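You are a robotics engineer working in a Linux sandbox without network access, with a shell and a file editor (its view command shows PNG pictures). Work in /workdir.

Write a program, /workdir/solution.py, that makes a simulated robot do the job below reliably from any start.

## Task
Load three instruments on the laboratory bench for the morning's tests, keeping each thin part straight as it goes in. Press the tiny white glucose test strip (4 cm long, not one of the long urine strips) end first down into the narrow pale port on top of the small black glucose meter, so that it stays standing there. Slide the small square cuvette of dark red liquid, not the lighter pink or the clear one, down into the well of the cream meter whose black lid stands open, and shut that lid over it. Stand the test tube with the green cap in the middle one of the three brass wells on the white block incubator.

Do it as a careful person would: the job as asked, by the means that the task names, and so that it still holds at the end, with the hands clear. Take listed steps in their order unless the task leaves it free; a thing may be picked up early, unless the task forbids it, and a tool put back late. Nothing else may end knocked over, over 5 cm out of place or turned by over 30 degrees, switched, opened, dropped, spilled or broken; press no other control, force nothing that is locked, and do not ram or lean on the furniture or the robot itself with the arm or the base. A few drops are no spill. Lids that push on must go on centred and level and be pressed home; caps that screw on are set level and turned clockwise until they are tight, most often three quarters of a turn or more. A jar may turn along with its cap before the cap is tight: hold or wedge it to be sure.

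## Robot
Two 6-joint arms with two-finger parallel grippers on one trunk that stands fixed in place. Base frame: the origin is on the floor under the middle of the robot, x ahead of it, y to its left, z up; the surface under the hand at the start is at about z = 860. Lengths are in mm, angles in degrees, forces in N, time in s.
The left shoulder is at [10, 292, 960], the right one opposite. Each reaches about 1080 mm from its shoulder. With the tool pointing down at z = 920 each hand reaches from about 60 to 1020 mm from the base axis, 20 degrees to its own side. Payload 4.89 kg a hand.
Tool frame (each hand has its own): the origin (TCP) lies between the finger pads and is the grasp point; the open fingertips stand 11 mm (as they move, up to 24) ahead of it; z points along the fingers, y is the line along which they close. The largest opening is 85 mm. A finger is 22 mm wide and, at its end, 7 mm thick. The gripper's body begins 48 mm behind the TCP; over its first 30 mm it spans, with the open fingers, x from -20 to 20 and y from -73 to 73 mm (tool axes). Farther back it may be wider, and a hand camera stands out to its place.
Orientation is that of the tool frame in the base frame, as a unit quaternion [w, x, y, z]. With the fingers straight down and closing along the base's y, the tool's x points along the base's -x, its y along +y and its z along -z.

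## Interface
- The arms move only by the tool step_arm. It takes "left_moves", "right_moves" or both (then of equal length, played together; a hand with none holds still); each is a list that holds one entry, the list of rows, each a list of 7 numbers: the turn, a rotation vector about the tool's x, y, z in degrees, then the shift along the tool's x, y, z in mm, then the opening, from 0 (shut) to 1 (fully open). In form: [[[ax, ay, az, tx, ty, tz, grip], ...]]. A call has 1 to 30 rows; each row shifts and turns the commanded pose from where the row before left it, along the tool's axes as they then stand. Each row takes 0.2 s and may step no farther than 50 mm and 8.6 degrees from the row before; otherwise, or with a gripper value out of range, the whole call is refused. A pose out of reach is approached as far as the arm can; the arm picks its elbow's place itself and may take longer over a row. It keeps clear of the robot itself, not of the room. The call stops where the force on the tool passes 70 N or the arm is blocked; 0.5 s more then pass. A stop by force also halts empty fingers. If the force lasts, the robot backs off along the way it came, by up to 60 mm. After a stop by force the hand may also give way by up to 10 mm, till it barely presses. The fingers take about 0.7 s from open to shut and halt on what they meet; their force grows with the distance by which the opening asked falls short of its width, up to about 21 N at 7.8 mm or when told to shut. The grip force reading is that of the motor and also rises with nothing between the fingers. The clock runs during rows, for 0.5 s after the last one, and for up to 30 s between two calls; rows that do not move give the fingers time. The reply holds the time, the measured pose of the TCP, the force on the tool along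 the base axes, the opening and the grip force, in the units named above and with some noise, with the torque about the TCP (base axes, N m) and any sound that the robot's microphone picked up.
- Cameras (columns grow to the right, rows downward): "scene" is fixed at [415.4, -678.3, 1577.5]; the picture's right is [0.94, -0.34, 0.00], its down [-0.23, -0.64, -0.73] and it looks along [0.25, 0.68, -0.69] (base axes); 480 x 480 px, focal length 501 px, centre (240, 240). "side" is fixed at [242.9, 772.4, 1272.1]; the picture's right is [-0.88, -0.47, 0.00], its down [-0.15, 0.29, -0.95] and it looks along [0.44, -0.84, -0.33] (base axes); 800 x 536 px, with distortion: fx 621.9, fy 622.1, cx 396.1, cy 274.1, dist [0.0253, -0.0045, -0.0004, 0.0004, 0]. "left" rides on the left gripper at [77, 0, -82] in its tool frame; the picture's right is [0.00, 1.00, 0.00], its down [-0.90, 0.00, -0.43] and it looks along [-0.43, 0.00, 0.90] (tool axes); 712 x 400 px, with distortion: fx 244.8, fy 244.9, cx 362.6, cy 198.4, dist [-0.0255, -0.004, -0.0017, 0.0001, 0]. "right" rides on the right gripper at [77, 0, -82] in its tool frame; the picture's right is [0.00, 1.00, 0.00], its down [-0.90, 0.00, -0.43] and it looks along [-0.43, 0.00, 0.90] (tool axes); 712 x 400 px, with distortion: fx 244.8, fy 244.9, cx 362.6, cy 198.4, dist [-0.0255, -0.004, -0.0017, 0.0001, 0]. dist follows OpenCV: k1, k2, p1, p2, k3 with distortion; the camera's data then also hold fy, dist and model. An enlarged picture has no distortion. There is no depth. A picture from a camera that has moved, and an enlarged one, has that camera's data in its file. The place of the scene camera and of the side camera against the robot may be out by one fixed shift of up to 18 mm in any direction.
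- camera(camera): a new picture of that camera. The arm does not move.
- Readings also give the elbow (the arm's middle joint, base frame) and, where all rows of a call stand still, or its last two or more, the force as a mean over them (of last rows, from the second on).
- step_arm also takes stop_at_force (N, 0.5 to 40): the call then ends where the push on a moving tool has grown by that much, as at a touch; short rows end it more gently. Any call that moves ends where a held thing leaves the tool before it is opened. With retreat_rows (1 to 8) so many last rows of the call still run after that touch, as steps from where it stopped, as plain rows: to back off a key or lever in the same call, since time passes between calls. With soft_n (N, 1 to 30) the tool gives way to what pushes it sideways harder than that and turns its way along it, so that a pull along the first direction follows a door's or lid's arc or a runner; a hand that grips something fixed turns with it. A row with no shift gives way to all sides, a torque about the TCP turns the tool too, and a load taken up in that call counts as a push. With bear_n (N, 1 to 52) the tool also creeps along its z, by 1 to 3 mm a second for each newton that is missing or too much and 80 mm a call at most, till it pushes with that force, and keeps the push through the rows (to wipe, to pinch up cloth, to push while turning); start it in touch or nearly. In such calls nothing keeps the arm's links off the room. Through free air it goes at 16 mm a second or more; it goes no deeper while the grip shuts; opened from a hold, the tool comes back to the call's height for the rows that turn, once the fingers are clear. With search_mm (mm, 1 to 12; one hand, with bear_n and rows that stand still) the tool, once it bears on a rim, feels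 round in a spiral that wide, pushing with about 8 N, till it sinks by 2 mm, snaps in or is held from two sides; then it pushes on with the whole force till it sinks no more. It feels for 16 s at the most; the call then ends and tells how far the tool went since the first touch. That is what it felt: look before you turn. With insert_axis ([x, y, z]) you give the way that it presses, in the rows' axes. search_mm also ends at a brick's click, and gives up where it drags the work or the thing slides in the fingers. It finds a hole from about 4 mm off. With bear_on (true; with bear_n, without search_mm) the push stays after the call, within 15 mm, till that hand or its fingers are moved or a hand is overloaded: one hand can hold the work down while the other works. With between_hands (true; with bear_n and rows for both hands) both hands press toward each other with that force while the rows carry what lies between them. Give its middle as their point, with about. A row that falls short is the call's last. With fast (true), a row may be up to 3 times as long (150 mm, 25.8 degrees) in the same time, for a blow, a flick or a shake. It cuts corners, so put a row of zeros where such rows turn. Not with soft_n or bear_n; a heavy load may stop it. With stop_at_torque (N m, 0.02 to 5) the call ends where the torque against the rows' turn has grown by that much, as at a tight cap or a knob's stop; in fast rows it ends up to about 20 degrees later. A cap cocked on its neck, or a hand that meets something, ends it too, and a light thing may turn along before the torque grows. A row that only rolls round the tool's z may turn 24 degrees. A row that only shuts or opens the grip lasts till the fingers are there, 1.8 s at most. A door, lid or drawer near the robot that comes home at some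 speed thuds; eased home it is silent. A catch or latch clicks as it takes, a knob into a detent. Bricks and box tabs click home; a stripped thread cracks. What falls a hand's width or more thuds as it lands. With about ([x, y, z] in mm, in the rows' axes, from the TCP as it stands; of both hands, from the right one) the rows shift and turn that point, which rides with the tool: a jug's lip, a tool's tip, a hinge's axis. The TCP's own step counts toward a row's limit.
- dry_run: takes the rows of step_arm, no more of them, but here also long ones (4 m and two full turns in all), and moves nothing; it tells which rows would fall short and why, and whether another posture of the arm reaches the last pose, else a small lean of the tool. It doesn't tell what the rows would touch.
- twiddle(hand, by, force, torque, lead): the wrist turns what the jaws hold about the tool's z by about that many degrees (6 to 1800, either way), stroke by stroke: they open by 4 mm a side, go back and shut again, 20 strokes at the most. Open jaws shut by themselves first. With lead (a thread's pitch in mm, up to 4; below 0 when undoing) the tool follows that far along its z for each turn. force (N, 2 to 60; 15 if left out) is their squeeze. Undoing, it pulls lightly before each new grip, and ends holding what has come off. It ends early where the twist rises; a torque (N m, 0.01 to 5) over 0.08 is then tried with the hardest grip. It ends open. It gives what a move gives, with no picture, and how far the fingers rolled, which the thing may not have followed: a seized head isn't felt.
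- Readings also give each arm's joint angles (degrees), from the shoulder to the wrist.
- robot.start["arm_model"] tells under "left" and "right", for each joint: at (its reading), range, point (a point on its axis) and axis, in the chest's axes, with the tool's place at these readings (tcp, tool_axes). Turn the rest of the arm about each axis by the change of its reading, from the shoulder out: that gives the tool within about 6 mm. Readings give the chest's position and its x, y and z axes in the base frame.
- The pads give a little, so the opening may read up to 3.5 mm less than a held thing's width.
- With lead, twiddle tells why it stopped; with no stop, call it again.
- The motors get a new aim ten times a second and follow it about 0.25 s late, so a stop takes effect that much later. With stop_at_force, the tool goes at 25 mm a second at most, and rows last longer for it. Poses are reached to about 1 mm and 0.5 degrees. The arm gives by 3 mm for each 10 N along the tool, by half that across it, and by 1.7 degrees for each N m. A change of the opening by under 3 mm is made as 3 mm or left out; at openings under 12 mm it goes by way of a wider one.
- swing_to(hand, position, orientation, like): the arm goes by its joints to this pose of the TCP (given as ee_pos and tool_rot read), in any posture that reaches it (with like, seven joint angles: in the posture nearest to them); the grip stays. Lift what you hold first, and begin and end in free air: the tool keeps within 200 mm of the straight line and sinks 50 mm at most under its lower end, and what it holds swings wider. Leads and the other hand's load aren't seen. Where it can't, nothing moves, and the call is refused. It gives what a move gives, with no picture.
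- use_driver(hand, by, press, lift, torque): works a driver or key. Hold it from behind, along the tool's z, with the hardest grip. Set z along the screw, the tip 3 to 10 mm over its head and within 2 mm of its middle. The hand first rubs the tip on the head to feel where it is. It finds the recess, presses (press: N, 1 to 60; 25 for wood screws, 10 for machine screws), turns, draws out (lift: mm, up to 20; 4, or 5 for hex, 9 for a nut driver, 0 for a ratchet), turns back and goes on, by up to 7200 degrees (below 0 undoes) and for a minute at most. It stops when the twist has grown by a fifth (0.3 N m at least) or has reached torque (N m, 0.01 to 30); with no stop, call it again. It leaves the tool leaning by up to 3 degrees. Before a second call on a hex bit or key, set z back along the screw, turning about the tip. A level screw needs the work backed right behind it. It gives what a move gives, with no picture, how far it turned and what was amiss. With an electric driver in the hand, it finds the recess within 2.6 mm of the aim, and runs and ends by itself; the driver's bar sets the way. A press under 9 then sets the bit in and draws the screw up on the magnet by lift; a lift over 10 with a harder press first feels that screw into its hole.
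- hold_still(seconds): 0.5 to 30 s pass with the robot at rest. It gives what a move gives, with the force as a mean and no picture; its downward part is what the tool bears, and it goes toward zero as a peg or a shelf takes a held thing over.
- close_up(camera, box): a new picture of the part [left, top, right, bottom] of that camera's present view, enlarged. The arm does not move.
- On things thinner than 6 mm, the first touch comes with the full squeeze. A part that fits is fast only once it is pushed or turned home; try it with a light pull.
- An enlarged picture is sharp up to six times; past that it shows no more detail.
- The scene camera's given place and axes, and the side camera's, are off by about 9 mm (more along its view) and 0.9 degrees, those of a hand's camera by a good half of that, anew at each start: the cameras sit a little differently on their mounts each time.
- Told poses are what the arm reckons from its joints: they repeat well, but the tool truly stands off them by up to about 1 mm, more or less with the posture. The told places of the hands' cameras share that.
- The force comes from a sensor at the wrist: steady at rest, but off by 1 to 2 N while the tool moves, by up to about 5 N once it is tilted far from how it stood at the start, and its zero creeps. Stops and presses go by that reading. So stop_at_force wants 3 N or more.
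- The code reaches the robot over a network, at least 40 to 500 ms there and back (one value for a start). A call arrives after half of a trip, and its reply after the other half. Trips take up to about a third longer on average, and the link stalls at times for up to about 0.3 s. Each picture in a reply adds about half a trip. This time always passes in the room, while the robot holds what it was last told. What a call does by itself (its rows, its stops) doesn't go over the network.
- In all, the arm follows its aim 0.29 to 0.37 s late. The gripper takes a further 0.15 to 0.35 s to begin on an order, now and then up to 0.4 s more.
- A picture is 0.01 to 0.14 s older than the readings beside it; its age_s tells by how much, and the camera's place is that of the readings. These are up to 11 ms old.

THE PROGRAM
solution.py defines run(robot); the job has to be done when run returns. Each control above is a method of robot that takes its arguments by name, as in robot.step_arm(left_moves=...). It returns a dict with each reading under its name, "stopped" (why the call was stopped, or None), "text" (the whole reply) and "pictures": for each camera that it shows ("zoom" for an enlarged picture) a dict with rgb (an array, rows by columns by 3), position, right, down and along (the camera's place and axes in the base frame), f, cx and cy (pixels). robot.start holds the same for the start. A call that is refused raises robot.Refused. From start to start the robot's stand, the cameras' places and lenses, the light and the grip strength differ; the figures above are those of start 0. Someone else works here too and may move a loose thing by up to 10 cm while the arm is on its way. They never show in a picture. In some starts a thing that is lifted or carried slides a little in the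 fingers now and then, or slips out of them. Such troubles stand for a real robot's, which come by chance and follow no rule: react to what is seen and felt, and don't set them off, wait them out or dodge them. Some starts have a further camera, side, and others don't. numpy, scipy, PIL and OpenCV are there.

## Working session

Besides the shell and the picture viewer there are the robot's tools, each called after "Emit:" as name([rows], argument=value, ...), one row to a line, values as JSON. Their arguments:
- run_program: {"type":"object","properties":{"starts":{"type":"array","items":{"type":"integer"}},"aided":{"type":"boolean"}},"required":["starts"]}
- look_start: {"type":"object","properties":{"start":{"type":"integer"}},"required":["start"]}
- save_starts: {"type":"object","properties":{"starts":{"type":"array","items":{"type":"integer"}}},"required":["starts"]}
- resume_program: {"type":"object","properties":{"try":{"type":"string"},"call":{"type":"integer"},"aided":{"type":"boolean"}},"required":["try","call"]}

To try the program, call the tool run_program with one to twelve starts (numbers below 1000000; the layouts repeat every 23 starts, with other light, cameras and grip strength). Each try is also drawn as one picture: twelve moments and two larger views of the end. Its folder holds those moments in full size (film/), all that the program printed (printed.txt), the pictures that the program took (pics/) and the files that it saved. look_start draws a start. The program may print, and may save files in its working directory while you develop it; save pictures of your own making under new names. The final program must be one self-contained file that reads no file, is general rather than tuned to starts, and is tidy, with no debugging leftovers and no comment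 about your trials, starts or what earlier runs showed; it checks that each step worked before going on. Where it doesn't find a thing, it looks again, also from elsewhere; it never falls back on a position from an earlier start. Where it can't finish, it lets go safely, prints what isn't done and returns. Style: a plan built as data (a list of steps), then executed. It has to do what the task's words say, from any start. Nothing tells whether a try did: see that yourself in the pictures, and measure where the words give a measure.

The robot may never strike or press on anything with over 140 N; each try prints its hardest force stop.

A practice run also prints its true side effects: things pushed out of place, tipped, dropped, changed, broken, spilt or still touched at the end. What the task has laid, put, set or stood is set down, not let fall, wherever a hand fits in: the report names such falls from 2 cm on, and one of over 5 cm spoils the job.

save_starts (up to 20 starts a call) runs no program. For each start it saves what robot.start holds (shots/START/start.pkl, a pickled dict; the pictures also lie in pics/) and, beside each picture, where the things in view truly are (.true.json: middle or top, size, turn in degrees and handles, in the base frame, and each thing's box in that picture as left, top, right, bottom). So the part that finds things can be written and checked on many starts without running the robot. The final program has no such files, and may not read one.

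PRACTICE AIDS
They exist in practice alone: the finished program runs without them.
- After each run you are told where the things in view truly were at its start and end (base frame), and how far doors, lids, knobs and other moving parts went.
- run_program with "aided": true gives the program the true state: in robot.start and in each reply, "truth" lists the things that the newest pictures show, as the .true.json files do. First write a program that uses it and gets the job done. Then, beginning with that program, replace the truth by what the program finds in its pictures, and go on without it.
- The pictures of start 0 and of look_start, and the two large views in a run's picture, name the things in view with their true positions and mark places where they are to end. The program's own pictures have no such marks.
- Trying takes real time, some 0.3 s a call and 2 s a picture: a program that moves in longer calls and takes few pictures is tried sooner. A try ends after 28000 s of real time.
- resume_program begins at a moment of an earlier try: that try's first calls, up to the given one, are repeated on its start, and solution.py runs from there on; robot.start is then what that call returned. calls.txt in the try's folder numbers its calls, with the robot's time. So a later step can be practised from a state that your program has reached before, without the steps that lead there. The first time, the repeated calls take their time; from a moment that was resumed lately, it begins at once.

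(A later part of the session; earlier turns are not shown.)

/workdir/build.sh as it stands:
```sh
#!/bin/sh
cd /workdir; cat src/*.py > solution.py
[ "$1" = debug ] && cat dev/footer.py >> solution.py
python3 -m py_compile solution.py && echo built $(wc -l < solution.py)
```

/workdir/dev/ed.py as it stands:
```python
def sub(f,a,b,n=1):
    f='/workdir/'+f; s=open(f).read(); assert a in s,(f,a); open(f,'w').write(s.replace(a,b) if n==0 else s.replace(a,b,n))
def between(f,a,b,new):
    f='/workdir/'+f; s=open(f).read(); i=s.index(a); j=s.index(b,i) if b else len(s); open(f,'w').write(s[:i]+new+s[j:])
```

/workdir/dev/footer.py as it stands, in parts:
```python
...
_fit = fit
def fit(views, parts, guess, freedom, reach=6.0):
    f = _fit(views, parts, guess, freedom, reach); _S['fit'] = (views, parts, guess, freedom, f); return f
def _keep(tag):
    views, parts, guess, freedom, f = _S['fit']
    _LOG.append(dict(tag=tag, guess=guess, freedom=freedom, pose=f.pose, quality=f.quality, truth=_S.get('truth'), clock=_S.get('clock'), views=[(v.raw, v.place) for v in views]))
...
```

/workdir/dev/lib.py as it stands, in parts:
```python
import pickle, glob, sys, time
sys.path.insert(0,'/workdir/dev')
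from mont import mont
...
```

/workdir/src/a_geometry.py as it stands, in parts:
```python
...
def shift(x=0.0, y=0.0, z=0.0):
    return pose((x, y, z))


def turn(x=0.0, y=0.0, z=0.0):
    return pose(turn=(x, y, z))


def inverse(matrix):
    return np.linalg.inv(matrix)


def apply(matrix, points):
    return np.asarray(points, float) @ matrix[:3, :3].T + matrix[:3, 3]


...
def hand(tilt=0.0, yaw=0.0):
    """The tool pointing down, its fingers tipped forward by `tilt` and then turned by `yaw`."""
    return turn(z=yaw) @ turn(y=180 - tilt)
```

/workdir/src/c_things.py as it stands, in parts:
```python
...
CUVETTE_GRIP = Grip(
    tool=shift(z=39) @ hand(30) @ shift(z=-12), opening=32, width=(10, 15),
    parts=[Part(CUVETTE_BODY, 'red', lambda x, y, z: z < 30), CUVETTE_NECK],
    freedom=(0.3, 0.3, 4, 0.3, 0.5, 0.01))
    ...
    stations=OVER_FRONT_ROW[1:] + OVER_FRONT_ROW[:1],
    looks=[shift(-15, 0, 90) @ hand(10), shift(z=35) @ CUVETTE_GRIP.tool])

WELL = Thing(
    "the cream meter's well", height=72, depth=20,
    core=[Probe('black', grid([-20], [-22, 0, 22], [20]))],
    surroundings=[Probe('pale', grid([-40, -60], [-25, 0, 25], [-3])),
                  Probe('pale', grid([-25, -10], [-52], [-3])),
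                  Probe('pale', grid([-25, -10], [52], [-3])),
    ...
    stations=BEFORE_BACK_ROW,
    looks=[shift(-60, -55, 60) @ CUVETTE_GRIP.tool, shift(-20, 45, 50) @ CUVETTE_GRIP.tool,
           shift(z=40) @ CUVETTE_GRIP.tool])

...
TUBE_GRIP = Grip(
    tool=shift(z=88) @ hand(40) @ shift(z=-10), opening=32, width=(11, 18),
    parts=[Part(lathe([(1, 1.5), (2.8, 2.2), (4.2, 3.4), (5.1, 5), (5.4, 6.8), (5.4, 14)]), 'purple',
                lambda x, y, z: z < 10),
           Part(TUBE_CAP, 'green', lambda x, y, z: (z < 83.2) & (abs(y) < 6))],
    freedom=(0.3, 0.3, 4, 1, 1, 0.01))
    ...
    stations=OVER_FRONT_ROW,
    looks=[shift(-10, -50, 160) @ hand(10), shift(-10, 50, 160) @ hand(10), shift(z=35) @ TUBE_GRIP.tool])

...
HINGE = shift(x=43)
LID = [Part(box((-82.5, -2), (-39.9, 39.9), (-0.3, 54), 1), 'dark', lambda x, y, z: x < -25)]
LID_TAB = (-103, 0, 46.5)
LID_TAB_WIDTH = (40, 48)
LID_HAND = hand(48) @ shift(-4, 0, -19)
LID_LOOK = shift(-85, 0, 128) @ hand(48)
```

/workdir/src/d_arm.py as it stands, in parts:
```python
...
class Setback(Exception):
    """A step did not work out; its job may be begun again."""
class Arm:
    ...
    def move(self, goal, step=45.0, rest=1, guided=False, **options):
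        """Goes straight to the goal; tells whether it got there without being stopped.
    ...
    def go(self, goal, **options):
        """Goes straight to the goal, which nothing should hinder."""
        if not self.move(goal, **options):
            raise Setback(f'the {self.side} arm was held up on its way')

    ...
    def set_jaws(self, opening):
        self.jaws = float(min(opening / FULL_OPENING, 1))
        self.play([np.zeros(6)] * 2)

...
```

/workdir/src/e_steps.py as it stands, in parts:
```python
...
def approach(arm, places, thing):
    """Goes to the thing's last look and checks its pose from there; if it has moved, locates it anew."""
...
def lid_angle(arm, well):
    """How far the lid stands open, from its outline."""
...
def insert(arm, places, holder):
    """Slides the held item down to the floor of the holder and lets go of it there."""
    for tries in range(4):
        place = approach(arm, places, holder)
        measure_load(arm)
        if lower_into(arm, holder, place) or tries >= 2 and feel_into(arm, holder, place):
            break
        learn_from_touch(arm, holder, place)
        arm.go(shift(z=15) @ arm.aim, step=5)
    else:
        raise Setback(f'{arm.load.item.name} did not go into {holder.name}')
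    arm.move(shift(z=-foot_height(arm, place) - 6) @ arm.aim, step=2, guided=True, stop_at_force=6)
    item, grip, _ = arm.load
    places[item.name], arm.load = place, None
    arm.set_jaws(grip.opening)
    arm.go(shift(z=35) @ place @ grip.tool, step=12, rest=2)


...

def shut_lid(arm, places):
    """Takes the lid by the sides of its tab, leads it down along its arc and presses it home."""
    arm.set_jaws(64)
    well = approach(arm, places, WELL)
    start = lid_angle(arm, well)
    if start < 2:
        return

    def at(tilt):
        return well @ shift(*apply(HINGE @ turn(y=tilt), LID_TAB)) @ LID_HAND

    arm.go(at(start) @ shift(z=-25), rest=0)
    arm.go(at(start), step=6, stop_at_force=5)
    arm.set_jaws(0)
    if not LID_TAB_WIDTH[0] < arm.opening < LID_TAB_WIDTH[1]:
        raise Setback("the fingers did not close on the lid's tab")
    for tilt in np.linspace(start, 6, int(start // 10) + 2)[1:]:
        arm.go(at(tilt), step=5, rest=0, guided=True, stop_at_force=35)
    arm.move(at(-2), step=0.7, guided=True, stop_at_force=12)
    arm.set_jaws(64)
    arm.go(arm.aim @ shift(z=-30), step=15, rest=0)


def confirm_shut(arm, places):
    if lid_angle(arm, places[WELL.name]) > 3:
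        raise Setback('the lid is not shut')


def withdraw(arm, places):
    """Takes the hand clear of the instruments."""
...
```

View /workdir/pics/m.png

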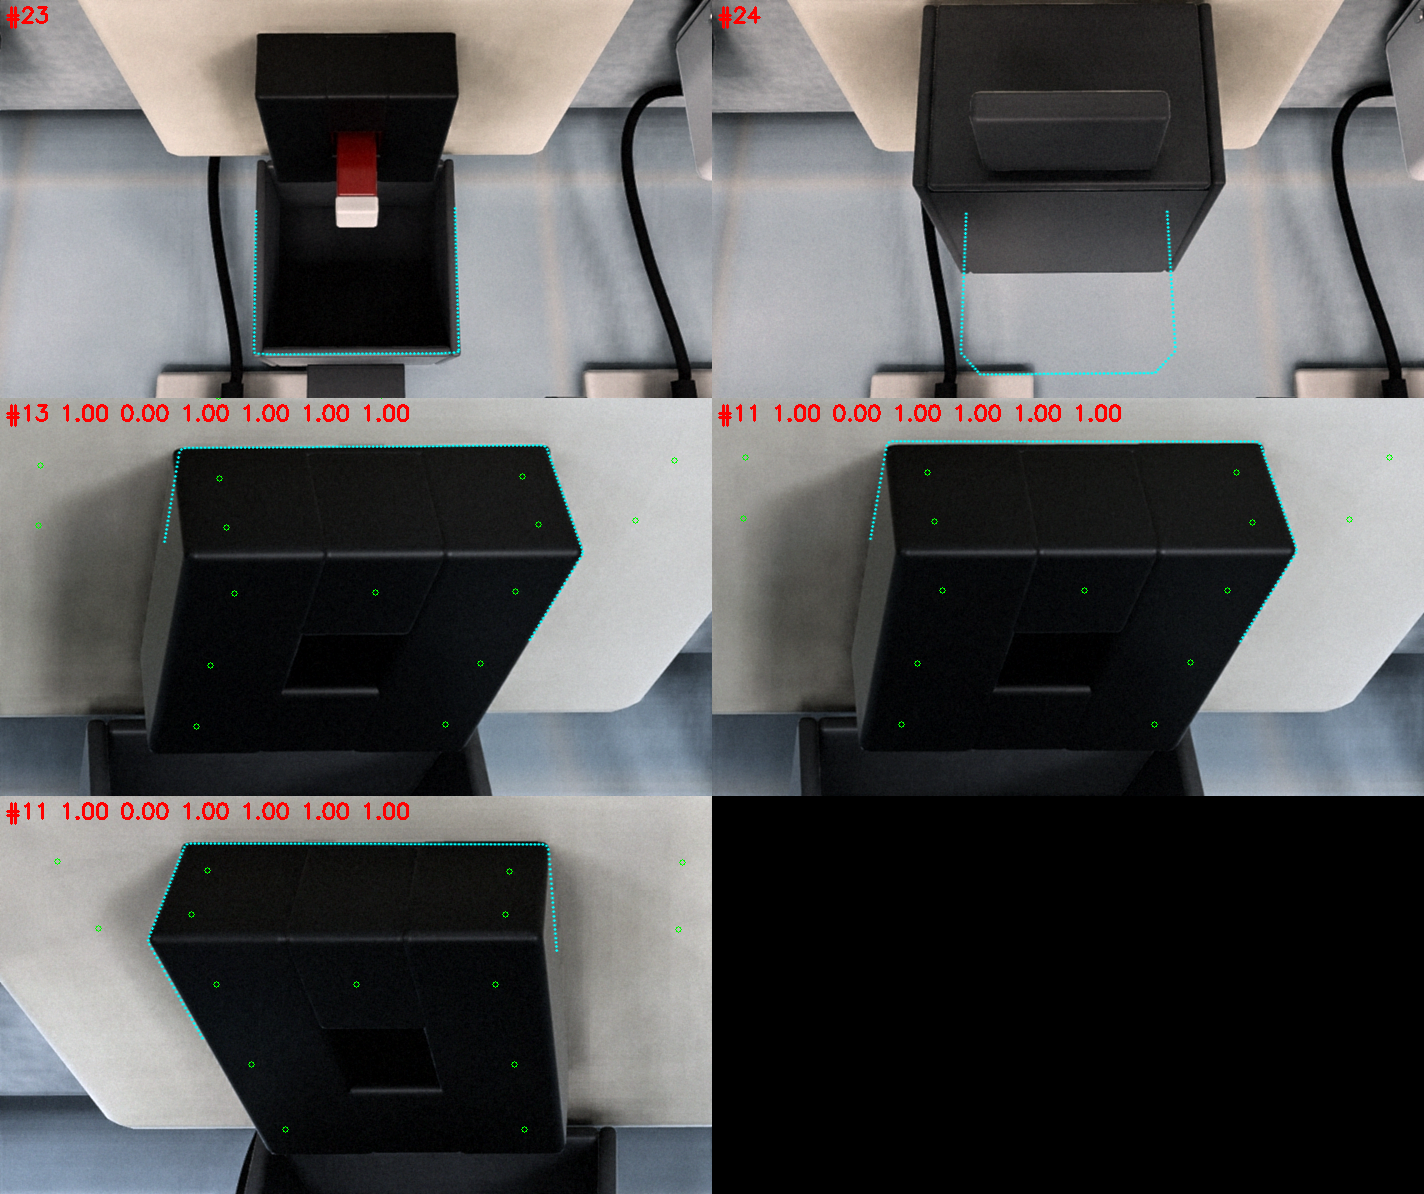

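```bash
cd /workdir && cat > /tmp/e2.py <<'EOF'
import sys; sys.path.insert(0,'/workdir/dev')
from ed import *
sub('src/c_things.py',"""    looks=[shift(-60, -55, 60) @ CUVETTE_GRIP.tool, shift(-20, 45, 50) @ CUVETTE_GRIP.tool,
           shift(z=40) @ CUVETTE_GRIP.tool])""","""    looks=[shift(-60, -22, 60) @ CUVETTE_GRIP.tool, shift(-10, 22, 60) @ CUVETTE_GRIP.tool,
           shift(z=40) @ CUVETTE_GRIP.tool])""")
sub('src/c_things.py',"looks=[shift(-15, 0, 90) @ hand(10), shift(z=35) @ CUVETTE_GRIP.tool])","looks=[shift(-5, 0, 85) @ CUVETTE_GRIP.tool, shift(z=35) @ CUVETTE_GRIP.tool])")
sub('src/c_things.py',"looks=[shift(-10, -50, 160) @ hand(10), shift(-10, 50, 160) @ hand(10), shift(z=35) @ TUBE_GRIP.tool])","looks=[shift(10, -45, 75) @ TUBE_GRIP.tool, shift(10, 45, 75) @ TUBE_GRIP.tool, shift(z=35) @ TUBE_GRIP.tool])")
sub('src/c_things.py',"LID_TAB = (-103, 0, 46.5)\n","LID_STOP = 95\nLID_TAB = np.array([-103, 0, 46.5])\n")
sub('src/c_things.py',"LID_HAND = hand(48) @ shift(-4, 0, -19)","LID_HAND = hand(48) @ shift(-4, 0, -19)  # from the tab, about which the lid turns between the pads")
between('src/e_steps.py','def shut_lid','def confirm_shut','''def shut_lid(arm, places):
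    """Takes the lid by the sides of its tab, leads it down along its arc and presses it home."""
    arm.set_jaws(64)
    well = approach(arm, places, WELL)
    start = lid_angle(arm, well)
    if start < 2:
        return
    start = LID_STOP if start > LID_STOP - 6 else start

    def at(tilt, stretch=1.0):
        return well @ shift(*apply(HINGE @ turn(y=tilt), stretch * LID_TAB)) @ LID_HAND

    def felt_stretch():
        held = inverse(well @ HINGE) @ arm.pose @ inverse(LID_HAND)
        return np.clip(np.linalg.norm(held[:3, 3]) / np.linalg.norm(LID_TAB), 0.93, 1.07)

    arm.go(at(start) @ shift(z=-25), rest=0)
    arm.go(at(start), step=6, stop_at_force=5)
    arm.set_jaws(0)
    if not LID_TAB_WIDTH[0] < arm.opening < LID_TAB_WIDTH[1]:
        raise Setback("the fingers did not close on the lid's tab")
    for tilt in np.linspace(start, 7, int(start // 8) + 2)[1:]:
        arm.go(at(tilt, felt_stretch()), step=5, rest=0, guided=True, stop_at_force=35)
    arm.move(at(-3, felt_stretch()), step=0.8, guided=True, stop_at_force=12)
    arm.set_jaws(64)
    arm.go(arm.aim @ shift(z=-30), step=15, rest=0)


''')
sub('src/e_steps.py',"for tries in range(4):","for tries in range(6):")
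sub('src/e_steps.py',"tries >= 2","tries >= 3")
# logger: keep best lid fit
sub('dev/footer.py',"f = _fit(views, parts, guess, freedom, reach); _S['fit'] = (views, parts, guess, freedom, f); return f",
"""f = _fit(views, parts, guess, freedom, reach)
    if not (parts is LID and _S['fit'][0][0] is views[0] and _S['fit'][4].quality >= f.quality): _S['fit'] = (views, parts, guess, freedom, f)
    return f""")
EOF
python3 /tmp/e2.py && ./build.sh debug; python3 - <<'EOF'
import pickle
s=pickle.load(open('/workdir/shots/0/start.pkl','rb'))
for j in s['arm_model']['right']['joints'] if 'joints' in s['arm_model']['right'] else [s['arm_model']['right']]: print(j)
print({k:v for k,v in s['arm_model']['right'].items() if k!='joints'})
EOF
```

```text
built 950
{'at': [11.03, -10.16, 0.0, 81.75, 71.58, 90.0, 11.06], 'range': [[-170.0, 170.0], [-95.0, 112.0], [0.0, 0.0], [2.0, 164.0], [-66.0, 273.0], [-170.0, 170.0], [-175.0, 175.0]], 'point': [[60.0, -420.0, 0.0], [33.6, -284.6, 0.0], [33.6, -284.6, 0.0], [-14.9, -427.5, 418.3], [350.2, -356.3, 542.1], [325.9, -231.7, 542.1], [424.0, -212.5, 442.1]], 'axis': [[0.0, 0.0, 1.0], [-0.1913, 0.9815, 0.0], [0.0, 0.0, 0.0], [-0.1913, 0.9815, 0.0], [0.1913, -0.9815, 0.0], [-0.9815, -0.1913, 0.0001], [-0.0001, 0.0, -1.0]], 'slides': [False, False, False, False, False, False, False], 'tcp': [424.0, -212.5, 300.1], 'tool_axes': [[-1.0, 0.0004, 0.0001], [0.0004, 1.0, 0.0], [-0.0001, 0.0, -1.0]]}
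{'at': [11.03, -10.16, 0.0, 81.75, 71.58, 90.0, 11.06], 'range': [[-170.0, 170.0], [-95.0, 112.0], [0.0, 0.0], [2.0, 164.0], [-66.0, 273.0], [-170.0, 170.0], [-175.0, 175.0]], 'point': [[60.0, -420.0, 0.0], [33.6, -284.6, 0.0], [33.6, -284.6, 0.0], [-14.9, -427.5, 418.3], [350.2, -356.3, 542.1], [325.9, -231.7, 542.1], [424.0, -212.5, 442.1]], 'axis': [[0.0, 0.0, 1.0], [-0.1913, 0.9815, 0.0], [0.0, 0.0, 0.0], [-0.1913, 0.9815, 0.0], [0.1913, -0.9815, 0.0], [-0.9815, -0.1913, 0.0001], [-0.0001, 0.0, -1.0]], 'slides': [False, False, False, False, False, False, False], 'tcp': [424.0, -212.5, 300.1], 'tool_axes': [[-1.0, 0.0004, 0.0001], [0.0004, 1.0, 0.0], [-0.0001, 0.0, -1.0]]}
```

Emit:
run_program(starts=[16,17,18,19,20,21,22,23,24,25,26,27], aided=true)

```text
start 16: the program ran to its end; ended at 242 s after 164 calls; force stops 0; side effects: none; picture: runs/014_start16/film.png
truly, at the start (base frame, mm): glucose strip middle [640.0, -380.0, 884.0], turned -90.0 degrees; glucose meter strip port top [560.0, -420.0, 920.0], turned -90.0 degrees; sample cuvette middle [560.0, -60.0, 888.0], turned -90.0 degrees; haemoglobin meter cuvette well top [855.0, -80.0, 932.0], turned -90.0 degrees; haemoglobin meter lid middle [936.0, -80.0, 977.0], turned to 95.0 degrees (shut 0.0, open 95.0); reagent tube middle [550.0, 450.0, 915.0], turned -90.0 degrees; block incubator middle well top [855.0, 150.0, 948.0], turned -90.0 degrees; blood tube middle [530.0, 200.0, 915.0], turned -90.0 degrees; blood tube middle [570.0, 160.0, 915.0], turned -90.0 degrees; blood tube middle [570.0, 240.0, 915.0], turned -90.0 degrees; blood tube middle [530.0, 280.0, 915.0], turned -90.0 degrees; sample rack middle [550.0, 220.0, 885.0], turned -90.0 degrees; blank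 cuvette middle [560.0, -20.0, 888.0], turned -90.0 degrees; cuvette stand middle [560.0, -60.0, 870.0], turned -90.0 degrees; block incubator heat dial middle [718.0, 108.0, 919.0], turned to 0.0 degrees (shut 0.0, open 90.0); sponge middle [550.0, -230.0, 876.0]
truly, at the end (base frame, mm): glucose strip middle [560.0, -420.0, 940.0], turned -90.0 degrees; glucose meter strip port top [560.0, -420.0, 920.0], turned -90.0 degrees; sample cuvette middle [855.0, -81.0, 955.0], turned -90.0 degrees; haemoglobin meter cuvette well top [855.0, -81.0, 932.0], turned -90.0 degrees; haemoglobin meter lid middle [850.0, -81.0, 966.0], turned to -0.0 degrees (shut 0.0, open 95.0); reagent tube middle [854.0, 150.0, 998.0], turned -117.0 degrees; block incubator middle well top [855.0, 150.0, 948.0], turned -90.0 degrees; blood tube middle [530.0, 280.0, 915.0], turned -90.0 degrees; blood tube middle [530.0, 200.0, 915.0], turned -90.0 degrees; blood tube middle [570.0, 240.0, 915.0], turned -90.0 degrees; sample rack middle [550.0, 220.0, 885.0], turned -90.0 degrees; blood tube middle [570.0, 160.0, 915.0], turned -90.0 degrees; sponge middle [550.0, -230.0, 876.0]; spore test vial middle [550.0, 410.0, 899.0], turned -90.0 degrees; glucose meter middle [545.0, -420.0, 897.0], turned -90.0 degrees; centrifuge timer dial middle [658.0, 344.0, 932.0], turned to 0.0 degrees (shut 0.0, open 120.0)
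truly, parts that move: haemoglobin meter lid turns from 0 (shut) to 95 (open) degrees: 95 at the start, -0 to 95 on the way, -0 at the end; block incubator heat dial turns from 0 (shut) to 90 (open) degrees: 0 at the start, 0 to 0 on the way, 0 at the end; label printer power switch turns from 0 (shut) to 24 (open) degrees: -0 at the start, -0 to -0 on the way, -0 at the end; label printer print key slides from 0 (shut) to 2 (open) mm: -0 at the start, -0 to -0 on the way, -0 at the end; urine strip reader power switch turns from 0 (shut) to 24 (open) degrees: -0 at the start, -0 to -0 on the way, -0 at the end; urine strip reader start key slides from 0 (shut) to 2 (open) mm: -0 at the start, -0 to -0 on the way, -0 at the end; haemoglobin meter read key slides from 0 (shut) to 2 (open) mm: -0 at the start, -0 to -0 on the way, -0 at the end; haemoglobin meter zero key slides from 0 (shut) to 2 (open) mm: -0 at the start, -0 to -0 on the way, -0 at the end
All three instruments are loaded and the lid is shut.

start 17: the program ran to its end; ended at 222 s after 162 calls; force stops 0; side effects: none; picture: runs/014_start17/film.png
truly, at the start (base frame, mm): glucose strip middle [640.0, -380.0, 884.0], turned -90.0 degrees; glucose meter strip port top [560.0, -420.0, 920.0], turned -90.0 degrees; sample cuvette middle [560.0, -60.0, 888.0], turned -90.0 degrees; haemoglobin meter cuvette well top [855.0, -80.0, 932.0], turned -90.0 degrees; haemoglobin meter lid middle [936.0, -80.0, 977.0], turned to 95.0 degrees (shut 0.0, open 95.0); reagent tube middle [550.0, 450.0, 915.0], turned -90.0 degrees; block incubator middle well top [855.0, 150.0, 948.0], turned -90.0 degrees; blood tube middle [530.0, 200.0, 915.0], turned -90.0 degrees; sponge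 middle [550.0, -230.0, 876.0]; blood tube middle [570.0, 160.0, 915.0], turned -90.0 degrees; control cuvette middle [560.0, -100.0, 888.0], turned -90.0 degrees; blood tube middle [530.0, 280.0, 915.0], turned -90.0 degrees; blood tube middle [570.0, 240.0, 915.0], turned -90.0 degrees; blank cuvette middle [560.0, -20.0, 888.0], turned -90.0 degrees; cuvette stand middle [560.0, -60.0, 870.0], turned -90.0 degrees; strip canister middle [840.0, -165.0, 1382.0], turned -88.0 degrees
truly, at the end (base frame, mm): glucose strip middle [560.0, -420.0, 940.0], turned -90.0 degrees; glucose meter strip port top [560.0, -420.0, 920.0], turned -90.0 degrees; sample cuvette middle [855.0, -80.0, 955.0], turned -91.0 degrees; haemoglobin meter cuvette well top [855.0, -81.0, 932.0], turned -90.0 degrees; haemoglobin meter lid middle [850.0, -81.0, 966.0], turned to -0.0 degrees (shut 0.0, open 95.0); reagent tube middle [855.0, 150.0, 998.0], turned -88.0 degrees; block incubator middle well top [855.0, 150.0, 948.0], turned -90.0 degrees; blood tube middle [530.0, 280.0, 915.0], turned -90.0 degrees; blood tube middle [530.0, 200.0, 915.0], turned -90.0 degrees; blood tube middle [570.0, 240.0, 915.0], turned -90.0 degrees; sample rack middle [550.0, 220.0, 885.0], turned -90.0 degrees; blood tube middle [570.0, 160.0, 915.0], turned -90.0 degrees; sponge middle [550.0, -230.0, 876.0]; spore test vial middle [550.0, 410.0, 899.0], turned -90.0 degrees; glucose meter middle [545.0, -420.0, 897.0], turned -90.0 degrees; work rack middle [550.0, 430.0, 880.0], turned -90.0 degrees
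truly, parts that move: haemoglobin meter lid turns from 0 (shut) to 95 (open) degrees: 95 at the start, -0 to 95 on the way, -0 at the end; centrifuge timer dial turns from 0 (shut) to 120 (open) degrees: 0 at the start, 0 to 0 on the way, 0 at the end; label printer power switch turns from 0 (shut) to 24 (open) degrees: -0 at the start, -0 to -0 on the way, -0 at the end; label printer print key slides from 0 (shut) to 2 (open) mm: -0 at the start, -0 to -0 on the way, -0 at the end; urine strip reader power switch turns from 0 (shut) to 24 (open) degrees: -0 at the start, -0 to -0 on the way, -0 at the end; urine strip reader start key slides from 0 (shut) to 2 (open) mm: -0 at the start, -0 to -0 on the way, -0 at the end; haemoglobin meter read key slides from 0 (shut) to 2 (open) mm: -0 at the start, -0 to -0 on the way, -0 at the end; haemoglobin meter zero key slides from 0 (shut) to 2 (open) mm: -0 at the start, -0 to -0 on the way, -0 at the end
All three instruments are loaded and the lid is shut.

start 18: the program ran to its end; ended at 290 s after 241 calls; force stops 0; side effects: none; picture: runs/014_start18/film.png
truly, at the start (base frame, mm): glucose strip middle [640.0, -380.0, 884.0], turned -90.0 degrees; glucose meter strip port top [560.0, -420.0, 920.0], turned -90.0 degrees; sample cuvette middle [560.0, -60.0, 888.0], turned -90.0 degrees; haemoglobin meter cuvette well top [855.0, -80.0, 932.0], turned -90.0 degrees; haemoglobin meter lid middle [936.0, -80.0, 977.0], turned to 95.0 degrees (shut 0.0, open 95.0); reagent tube middle [550.0, 450.0, 915.0], turned -90.0 degrees; block incubator middle well top [855.0, 150.0, 948.0], turned -90.0 degrees; blood tube middle [530.0, 200.0, 915.0], turned -90.0 degrees; blood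 tube middle [570.0, 160.0, 915.0], turned -90.0 degrees; blood tube middle [570.0, 240.0, 915.0], turned -90.0 degrees; blood tube middle [530.0, 280.0, 915.0], turned -90.0 degrees; sample rack middle [550.0, 220.0, 885.0], turned -90.0 degrees; centrifuge timer dial middle [658.0, 344.0, 932.0], turned to 0.0 degrees (shut 0.0, open 120.0); block incubator power switch middle [717.0, 205.0, 910.0], turned to -0.0 degrees (shut 0.0, open 24.0); block incubator heat dial middle [718.0, 108.0, 919.0], turned to 0.0 degrees (shut 0.0, open 90.0); sponge middle [550.0, -230.0, 876.0]
truly, at the end (base frame, mm): glucose strip middle [560.0, -421.0, 940.0], turned -90.0 degrees; glucose meter strip port top [560.0, -420.0, 920.0], turned -90.0 degrees; sample cuvette middle [856.0, -80.0, 955.0], turned -90.0 degrees; haemoglobin meter cuvette well top [855.0, -80.0, 932.0], turned -90.0 degrees; haemoglobin meter lid middle [850.0, -80.0, 966.0], turned to -0.0 degrees (shut 0.0, open 95.0); reagent tube middle [550.0, 450.0, 915.0], turned -90.0 degrees; block incubator middle well top [855.0, 150.0, 948.0], turned -90.0 degrees; blood tube middle [530.0, 280.0, 915.0], turned -90.0 degrees; blood tube middle [530.0, 200.0, 915.0], turned -90.0 degrees; blood tube middle [570.0, 240.0, 915.0], turned -90.0 degrees; sample rack middle [550.0, 220.0, 885.0], turned -90.0 degrees; blood tube middle [570.0, 160.0, 915.0], turned -90.0 degrees; sponge middle [550.0, -230.0, 876.0]; spore test vial middle [550.0, 410.0, 899.0], turned -90.0 degrees; glucose meter middle [545.0, -420.0, 897.0], turned -90.0 degrees; work rack middle [550.0, 430.0, 880.0], turned -90.0 degrees
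truly, parts that move: haemoglobin meter lid turns from 0 (shut) to 95 (open) degrees: 95 at the start, -0 to 95 on the way, -0 at the end; centrifuge timer dial turns from 0 (shut) to 120 (open) degrees: 0 at the start, 0 to 0 on the way, 0 at the end; block incubator power switch turns from 0 (shut) to 24 (open) degrees: -0 at the start, -0 to -0 on the way, -0 at the end; block incubator heat dial turns from 0 (shut) to 90 (open) degrees: 0 at the start, 0 to 0 on the way, 0 at the end; label printer power switch turns from 0 (shut) to 24 (open) degrees: -0 at the start, -0 to -0 on the way, -0 at the end; label printer print key slides from 0 (shut) to 2 (open) mm: -0 at the start, -0 to -0 on the way, -0 at the end; urine strip reader power switch turns from 0 (shut) to 24 (open) degrees: -0 at the start, -0 to -0 on the way, -0 at the end; urine strip reader start key slides from 0 (shut) to 2 (open) mm: -0 at the start, -0 to -0 on the way, -0 at the end
Setback: the green-capped tube was not found.
Setback: the green-capped tube was not found.
Not done: stand the tube in the incubator (the green-capped tube was not found).

start 19: the program ran to its end; ended at 229 s after 157 calls; force stops 0; side effects: none; picture: runs/014_start19/film.png
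truly, at the start (base frame, mm): glucose strip middle [640.0, -380.0, 884.0], turned -90.0 degrees; glucose meter strip port top [560.0, -420.0, 920.0], turned -90.0 degrees; sample cuvette middle [560.0, -60.0, 888.0], turned -90.0 degrees; haemoglobin meter cuvette well top [855.0, -80.0, 932.0], turned -90.0 degrees; haemoglobin meter lid middle [936.0, -80.0, 977.0], turned to 95.0 degrees (shut 0.0, open 95.0); reagent tube middle [550.0, 450.0, 915.0], turned -90.0 degrees; block incubator middle well top [855.0, 150.0, 948.0], turned -90.0 degrees; sponge middle [550.0, -230.0, 876.0]; control cuvette middle [560.0, -100.0, 888.0], turned -90.0 degrees; sealed specimen pot middle [848.0, -241.0, 1357.0], turned -86.0 degrees; glucose meter middle [545.0, -420.0, 897.0], turned -90.0 degrees; sealed specimen pot middle [848.0, -327.0, 1357.0], turned -85.0 degrees; strip canister middle [840.0, -165.0, 1382.0], turned -88.0 degrees; blood tube middle [530.0, 200.0, 915.0], turned -90.0 degrees; label printer print key middle [750.0, -350.0, 937.0], slid to -0.0 (shut 0.0, open 2.0); blood tube middle [570.0, 160.0, 915.0], turned -90.0 degrees
truly, at the end (base frame, mm): glucose strip middle [640.0, -380.0, 884.0], turned -92.0 degrees; glucose meter strip port top [560.0, -420.0, 920.0], turned -90.0 degrees; sample cuvette middle [855.0, -80.0, 955.0], turned -90.0 degrees; haemoglobin meter cuvette well top [855.0, -80.0, 932.0], turned -90.0 degrees; haemoglobin meter lid middle [850.0, -80.0, 966.0], turned to -0.0 degrees (shut 0.0, open 95.0); reagent tube middle [855.0, 150.0, 998.0], turned -104.0 degrees; block incubator middle well top [855.0, 150.0, 948.0], turned -90.0 degrees; blood tube middle [530.0, 280.0, 915.0], turned -90.0 degrees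; blood tube middle [530.0, 200.0, 915.0], turned -90.0 degrees; blood tube middle [570.0, 240.0, 915.0], turned -90.0 degrees; sample rack middle [550.0, 220.0, 885.0], turned -90.0 degrees; blood tube middle [570.0, 160.0, 915.0], turned -90.0 degrees; sponge middle [550.0, -230.0, 876.0]; spore test vial middle [550.0, 410.0, 899.0], turned -90.0 degrees; glucose meter middle [545.0, -420.0, 897.0], turned -90.0 degrees; work rack middle [550.0, 430.0, 880.0], turned -90.0 degrees
truly, parts that move: haemoglobin meter lid turns from 0 (shut) to 95 (open) degrees: 95 at the start, -0 to 95 on the way, -0 at the end; label printer print key slides from 0 (shut) to 2 (open) mm: -0 at the start, -0 to -0 on the way, -0 at the end; label printer power switch turns from 0 (shut) to 24 (open) degrees: -0 at the start, -0 to -0 on the way, -0 at the end; urine strip reader power switch turns from 0 (shut) to 24 (open) degrees: -0 at the start, -0 to -0 on the way, -0 at the end; urine strip reader start key slides from 0 (shut) to 2 (open) mm: -0 at the start, -0 to -0 on the way, -0 at the end; label printer lid turns from 0 (shut) to 95 (open) degrees: -0 at the start, -0 to -0 on the way, -0 at the end; haemoglobin meter read key slides from 0 (shut) to 2 (open) mm: -0 at the start, -0 to -0 on the way, -0 at the end; haemoglobin meter zero key slides from 0 (shut) to 2 (open) mm: -0 at the start, -0 to -0 on the way, -0 at the end
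Setback: the glucose strip slipped out of the fingers.
Setback: the glucose strip slipped out of the fingers.
Not done: press the strip into the glucose meter (the glucose strip slipped out of the fingers).

start 20: the program ran to its end; ended at 240 s after 164 calls; force stops 0; side effects: none; picture: runs/014_start20/film.png
truly, at the start (base frame, mm): glucose strip middle [640.0, -380.0, 884.0], turned -90.0 degrees; glucose meter strip port top [560.0, -420.0, 920.0], turned -90.0 degrees; sample cuvette middle [560.0, -60.0, 888.0], turned -90.0 degrees; haemoglobin meter cuvette well top [855.0, -80.0, 932.0], turned -90.0 degrees; haemoglobin meter lid middle [936.0, -80.0, 977.0], turned to 95.0 degrees (shut 0.0, open 95.0); reagent tube middle [550.0, 450.0, 915.0], turned -90.0 degrees; block incubator middle well top [855.0, 150.0, 948.0], turned -90.0 degrees; sponge middle [550.0, -230.0, 876.0]; glucose meter middle [545.0, -420.0, 897.0], turned -90.0 degrees; control cuvette middle [560.0, -100.0, 888.0], turned -90.0 degrees; blood tube middle [530.0, 200.0, 915.0], turned -90.0 degrees; dropper cap middle [550.0, -510.0, 911.0], turned -90.0 degrees; label printer print key middle [750.0, -350.0, 937.0], slid to -0.0 (shut 0.0, open 2.0); blood tube middle [570.0, 160.0, 915.0], turned -90.0 degrees; strip stand middle [640.0, -398.0, 869.0], turned -90.0 degrees; label printer power switch middle [718.0, -366.0, 902.0], turned to -0.0 degrees (shut 0.0, open 24.0)
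truly, at the end (base frame, mm): glucose strip middle [559.0, -420.0, 940.0], turned -90.0 degrees; glucose meter strip port top [560.0, -420.0, 920.0], turned -90.0 degrees; sample cuvette middle [854.0, -80.0, 955.0], turned -90.0 degrees; haemoglobin meter cuvette well top [855.0, -80.0, 932.0], turned -90.0 degrees; haemoglobin meter lid middle [850.0, -80.0, 966.0], turned to -0.0 degrees (shut 0.0, open 95.0); reagent tube middle [856.0, 149.0, 998.0], turned -114.0 degrees; block incubator middle well top [855.0, 150.0, 948.0], turned -90.0 degrees; blood tube middle [530.0, 280.0, 915.0], turned -90.0 degrees; blood tube middle [530.0, 200.0, 915.0], turned -90.0 degrees; blood tube middle [570.0, 240.0, 915.0], turned -90.0 degrees; sample rack middle [550.0, 220.0, 885.0], turned -90.0 degrees; blood tube middle [570.0, 160.0, 915.0], turned -90.0 degrees; sponge middle [550.0, -230.0, 876.0]; spore test vial middle [550.0, 410.0, 899.0], turned -90.0 degrees; glucose meter middle [545.0, -420.0, 897.0], turned -90.0 degrees; work rack middle [550.0, 430.0, 880.0], turned -90.0 degrees
truly, parts that move: haemoglobin meter lid turns from 0 (shut) to 95 (open) degrees: 95 at the start, 0 to 95 on the way, -0 at the end; label printer print key slides from 0 (shut) to 2 (open) mm: -0 at the start, -0 to -0 on the way, -0 at the end; label printer power switch turns from 0 (shut) to 24 (open) degrees: -0 at the start, -0 to -0 on the way, -0 at the end; urine strip reader power switch turns from 0 (shut) to 24 (open) degrees: -0 at the start, -0 to -0 on the way, -0 at the end; urine strip reader start key slides from 0 (shut) to 2 (open) mm: -0 at the start, -0 to -0 on the way, -0 at the end; haemoglobin meter read key slides from 0 (shut) to 2 (open) mm: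 -0 at the start, -0 to -0 on the way, -0 at the end; haemoglobin meter zero key slides from 0 (shut) to 2 (open) mm: -0 at the start, -0 to -0 on the way, -0 at the end; haemoglobin meter power switch turns from 0 (shut) to 24 (open) degrees: -0 at the start, -0 to -0 on the way, -0 at the end
All three instruments are loaded and the lid is shut.

start 21: the program ran to its end; ended at 240 s after 176 calls; force stops 0; side effects: none; picture: runs/014_start21/film.png
truly, at the start (base frame, mm): glucose strip middle [640.0, -380.0, 884.0], turned -90.0 degrees; glucose meter strip port top [560.0, -420.0, 920.0], turned -90.0 degrees; sample cuvette middle [560.0, -60.0, 888.0], turned -90.0 degrees; haemoglobin meter cuvette well top [855.0, -80.0, 932.0], turned -90.0 degrees; haemoglobin meter lid middle [936.0, -80.0, 977.0], turned to 95.0 degrees (shut 0.0, open 95.0); reagent tube middle [550.0, 450.0, 915.0], turned -90.0 degrees; block incubator middle well top [855.0, 150.0, 948.0], turned -90.0 degrees; sponge middle [550.0, -230.0, 876.0]; blood tube middle [530.0, 200.0, 915.0], turned -90.0 degrees; blood tube middle [570.0, 160.0, 915.0], turned -90.0 degrees; blood tube middle [570.0, 240.0, 915.0], turned -90.0 degrees; blood tube middle [530.0, 280.0, 915.0], turned -90.0 degrees; glucose meter middle [545.0, -420.0, 897.0], turned -90.0 degrees; control cuvette middle [560.0, -100.0, 888.0], turned -90.0 degrees; sample rack middle [550.0, 220.0, 885.0], turned -90.0 degrees; sealed specimen pot middle [848.0, -241.0, 1357.0], turned -86.0 degrees
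truly, at the end (base frame, mm): glucose strip middle [560.0, -420.0, 940.0], turned -90.0 degrees; glucose meter strip port top [560.0, -420.0, 920.0], turned -90.0 degrees; sample cuvette middle [855.0, -80.0, 955.0], turned -90.0 degrees; haemoglobin meter cuvette well top [855.0, -80.0, 932.0], turned -90.0 degrees; haemoglobin meter lid middle [850.0, -80.0, 966.0], turned to -0.0 degrees (shut 0.0, open 95.0); reagent tube middle [855.0, 149.0, 998.0], turned -82.0 degrees; block incubator middle well top [855.0, 150.0, 948.0], turned -90.0 degrees; blood tube middle [530.0, 280.0, 915.0], turned -90.0 degrees; blood tube middle [530.0, 200.0, 915.0], turned -90.0 degrees; blood tube middle [570.0, 240.0, 915.0], turned -90.0 degrees; sample rack middle [550.0, 220.0, 885.0], turned -90.0 degrees; blood tube middle [570.0, 160.0, 915.0], turned -90.0 degrees; sponge middle [550.0, -230.0, 876.0]; spore test vial middle [550.0, 410.0, 899.0], turned -90.0 degrees; glucose meter middle [545.0, -420.0, 897.0], turned -90.0 degrees; centrifuge timer dial middle [658.0, 344.0, 932.0], turned to 0.0 degrees (shut 0.0, open 120.0)
truly, parts that move: haemoglobin meter lid turns from 0 (shut) to 95 (open) degrees: 95 at the start, -0 to 95 on the way, -0 at the end; label printer power switch turns from 0 (shut) to 24 (open) degrees: -0 at the start, -0 to -0 on the way, -0 at the end; label printer print key slides from 0 (shut) to 2 (open) mm: -0 at the start, -0 to -0 on the way, -0 at the end; urine strip reader power switch turns from 0 (shut) to 24 (open) degrees: -0 at the start, -0 to -0 on the way, -0 at the end; urine strip reader start key slides from 0 (shut) to 2 (open) mm: -0 at the start, -0 to -0 on the way, -0 at the end; haemoglobin meter read key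 slides from 0 (shut) to 2 (open) mm: -0 at the start, -0 to -0 on the way, -0 at the end; haemoglobin meter zero key slides from 0 (shut) to 2 (open) mm: -0 at the start, -0 to -0 on the way, -0 at the end; haemoglobin meter power switch turns from 0 (shut) to 24 (open) degrees: -0 at the start, -0 to -0 on the way, -0 at the end
All three instruments are loaded and the lid is shut.

start 22: the program ran to its end; ended at 266 s after 174 calls; force stops 0; side effects: none; picture: runs/014_start22/film.png
truly, at the start (base frame, mm): glucose strip middle [640.0, -380.0, 884.0], turned -90.0 degrees; glucose meter strip port top [560.0, -420.0, 920.0], turned -90.0 degrees; sample cuvette middle [560.0, -60.0, 888.0], turned -90.0 degrees; haemoglobin meter cuvette well top [855.0, -80.0, 932.0], turned -90.0 degrees; haemoglobin meter lid middle [936.0, -80.0, 977.0], turned to 95.0 degrees (shut 0.0, open 95.0); reagent tube middle [550.0, 450.0, 915.0], turned -90.0 degrees; block incubator middle well top [855.0, 150.0, 948.0], turned -90.0 degrees; blood tube middle [530.0, 200.0, 915.0], turned -90.0 degrees; blood tube middle [530.0, 280.0, 915.0], turned -90.0 degrees; blood tube middle [570.0, 240.0, 915.0], turned -90.0 degrees; blood tube middle [570.0, 160.0, 915.0], turned -90.0 degrees; sample rack middle [550.0, 220.0, 885.0], turned -90.0 degrees; sponge middle [550.0, -230.0, 876.0]; centrifuge timer dial middle [658.0, 344.0, 932.0], turned to 0.0 degrees (shut 0.0, open 120.0); control cuvette middle [560.0, -100.0, 888.0], turned -90.0 degrees; spore test vial middle [550.0, 410.0, 899.0], turned -90.0 degrees
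truly, at the end (base frame, mm): glucose strip middle [559.0, -421.0, 940.0], turned -90.0 degrees; glucose meter strip port top [560.0, -421.0, 920.0], turned -90.0 degrees; sample cuvette middle [854.0, -80.0, 955.0], turned -90.0 degrees; haemoglobin meter cuvette well top [855.0, -80.0, 932.0], turned -90.0 degrees; haemoglobin meter lid middle [850.0, -80.0, 966.0], turned to -0.0 degrees (shut 0.0, open 95.0); reagent tube middle [854.0, 150.0, 998.0], turned -86.0 degrees; block incubator middle well top [855.0, 150.0, 948.0], turned -90.0 degrees; blood tube middle [530.0, 280.0, 915.0], turned -90.0 degrees; blood tube middle [530.0, 200.0, 915.0], turned -90.0 degrees; blood tube middle [570.0, 240.0, 915.0], turned -90.0 degrees; sample rack middle [550.0, 220.0, 885.0], turned -90.0 degrees; blood tube middle [570.0, 160.0, 915.0], turned -90.0 degrees; sponge middle [550.0, -230.0, 876.0]; spore test vial middle [550.0, 410.0, 899.0], turned -90.0 degrees; glucose meter middle [545.0, -421.0, 897.0], turned -90.0 degrees; work rack middle [550.0, 430.0, 880.0], turned -90.0 degrees
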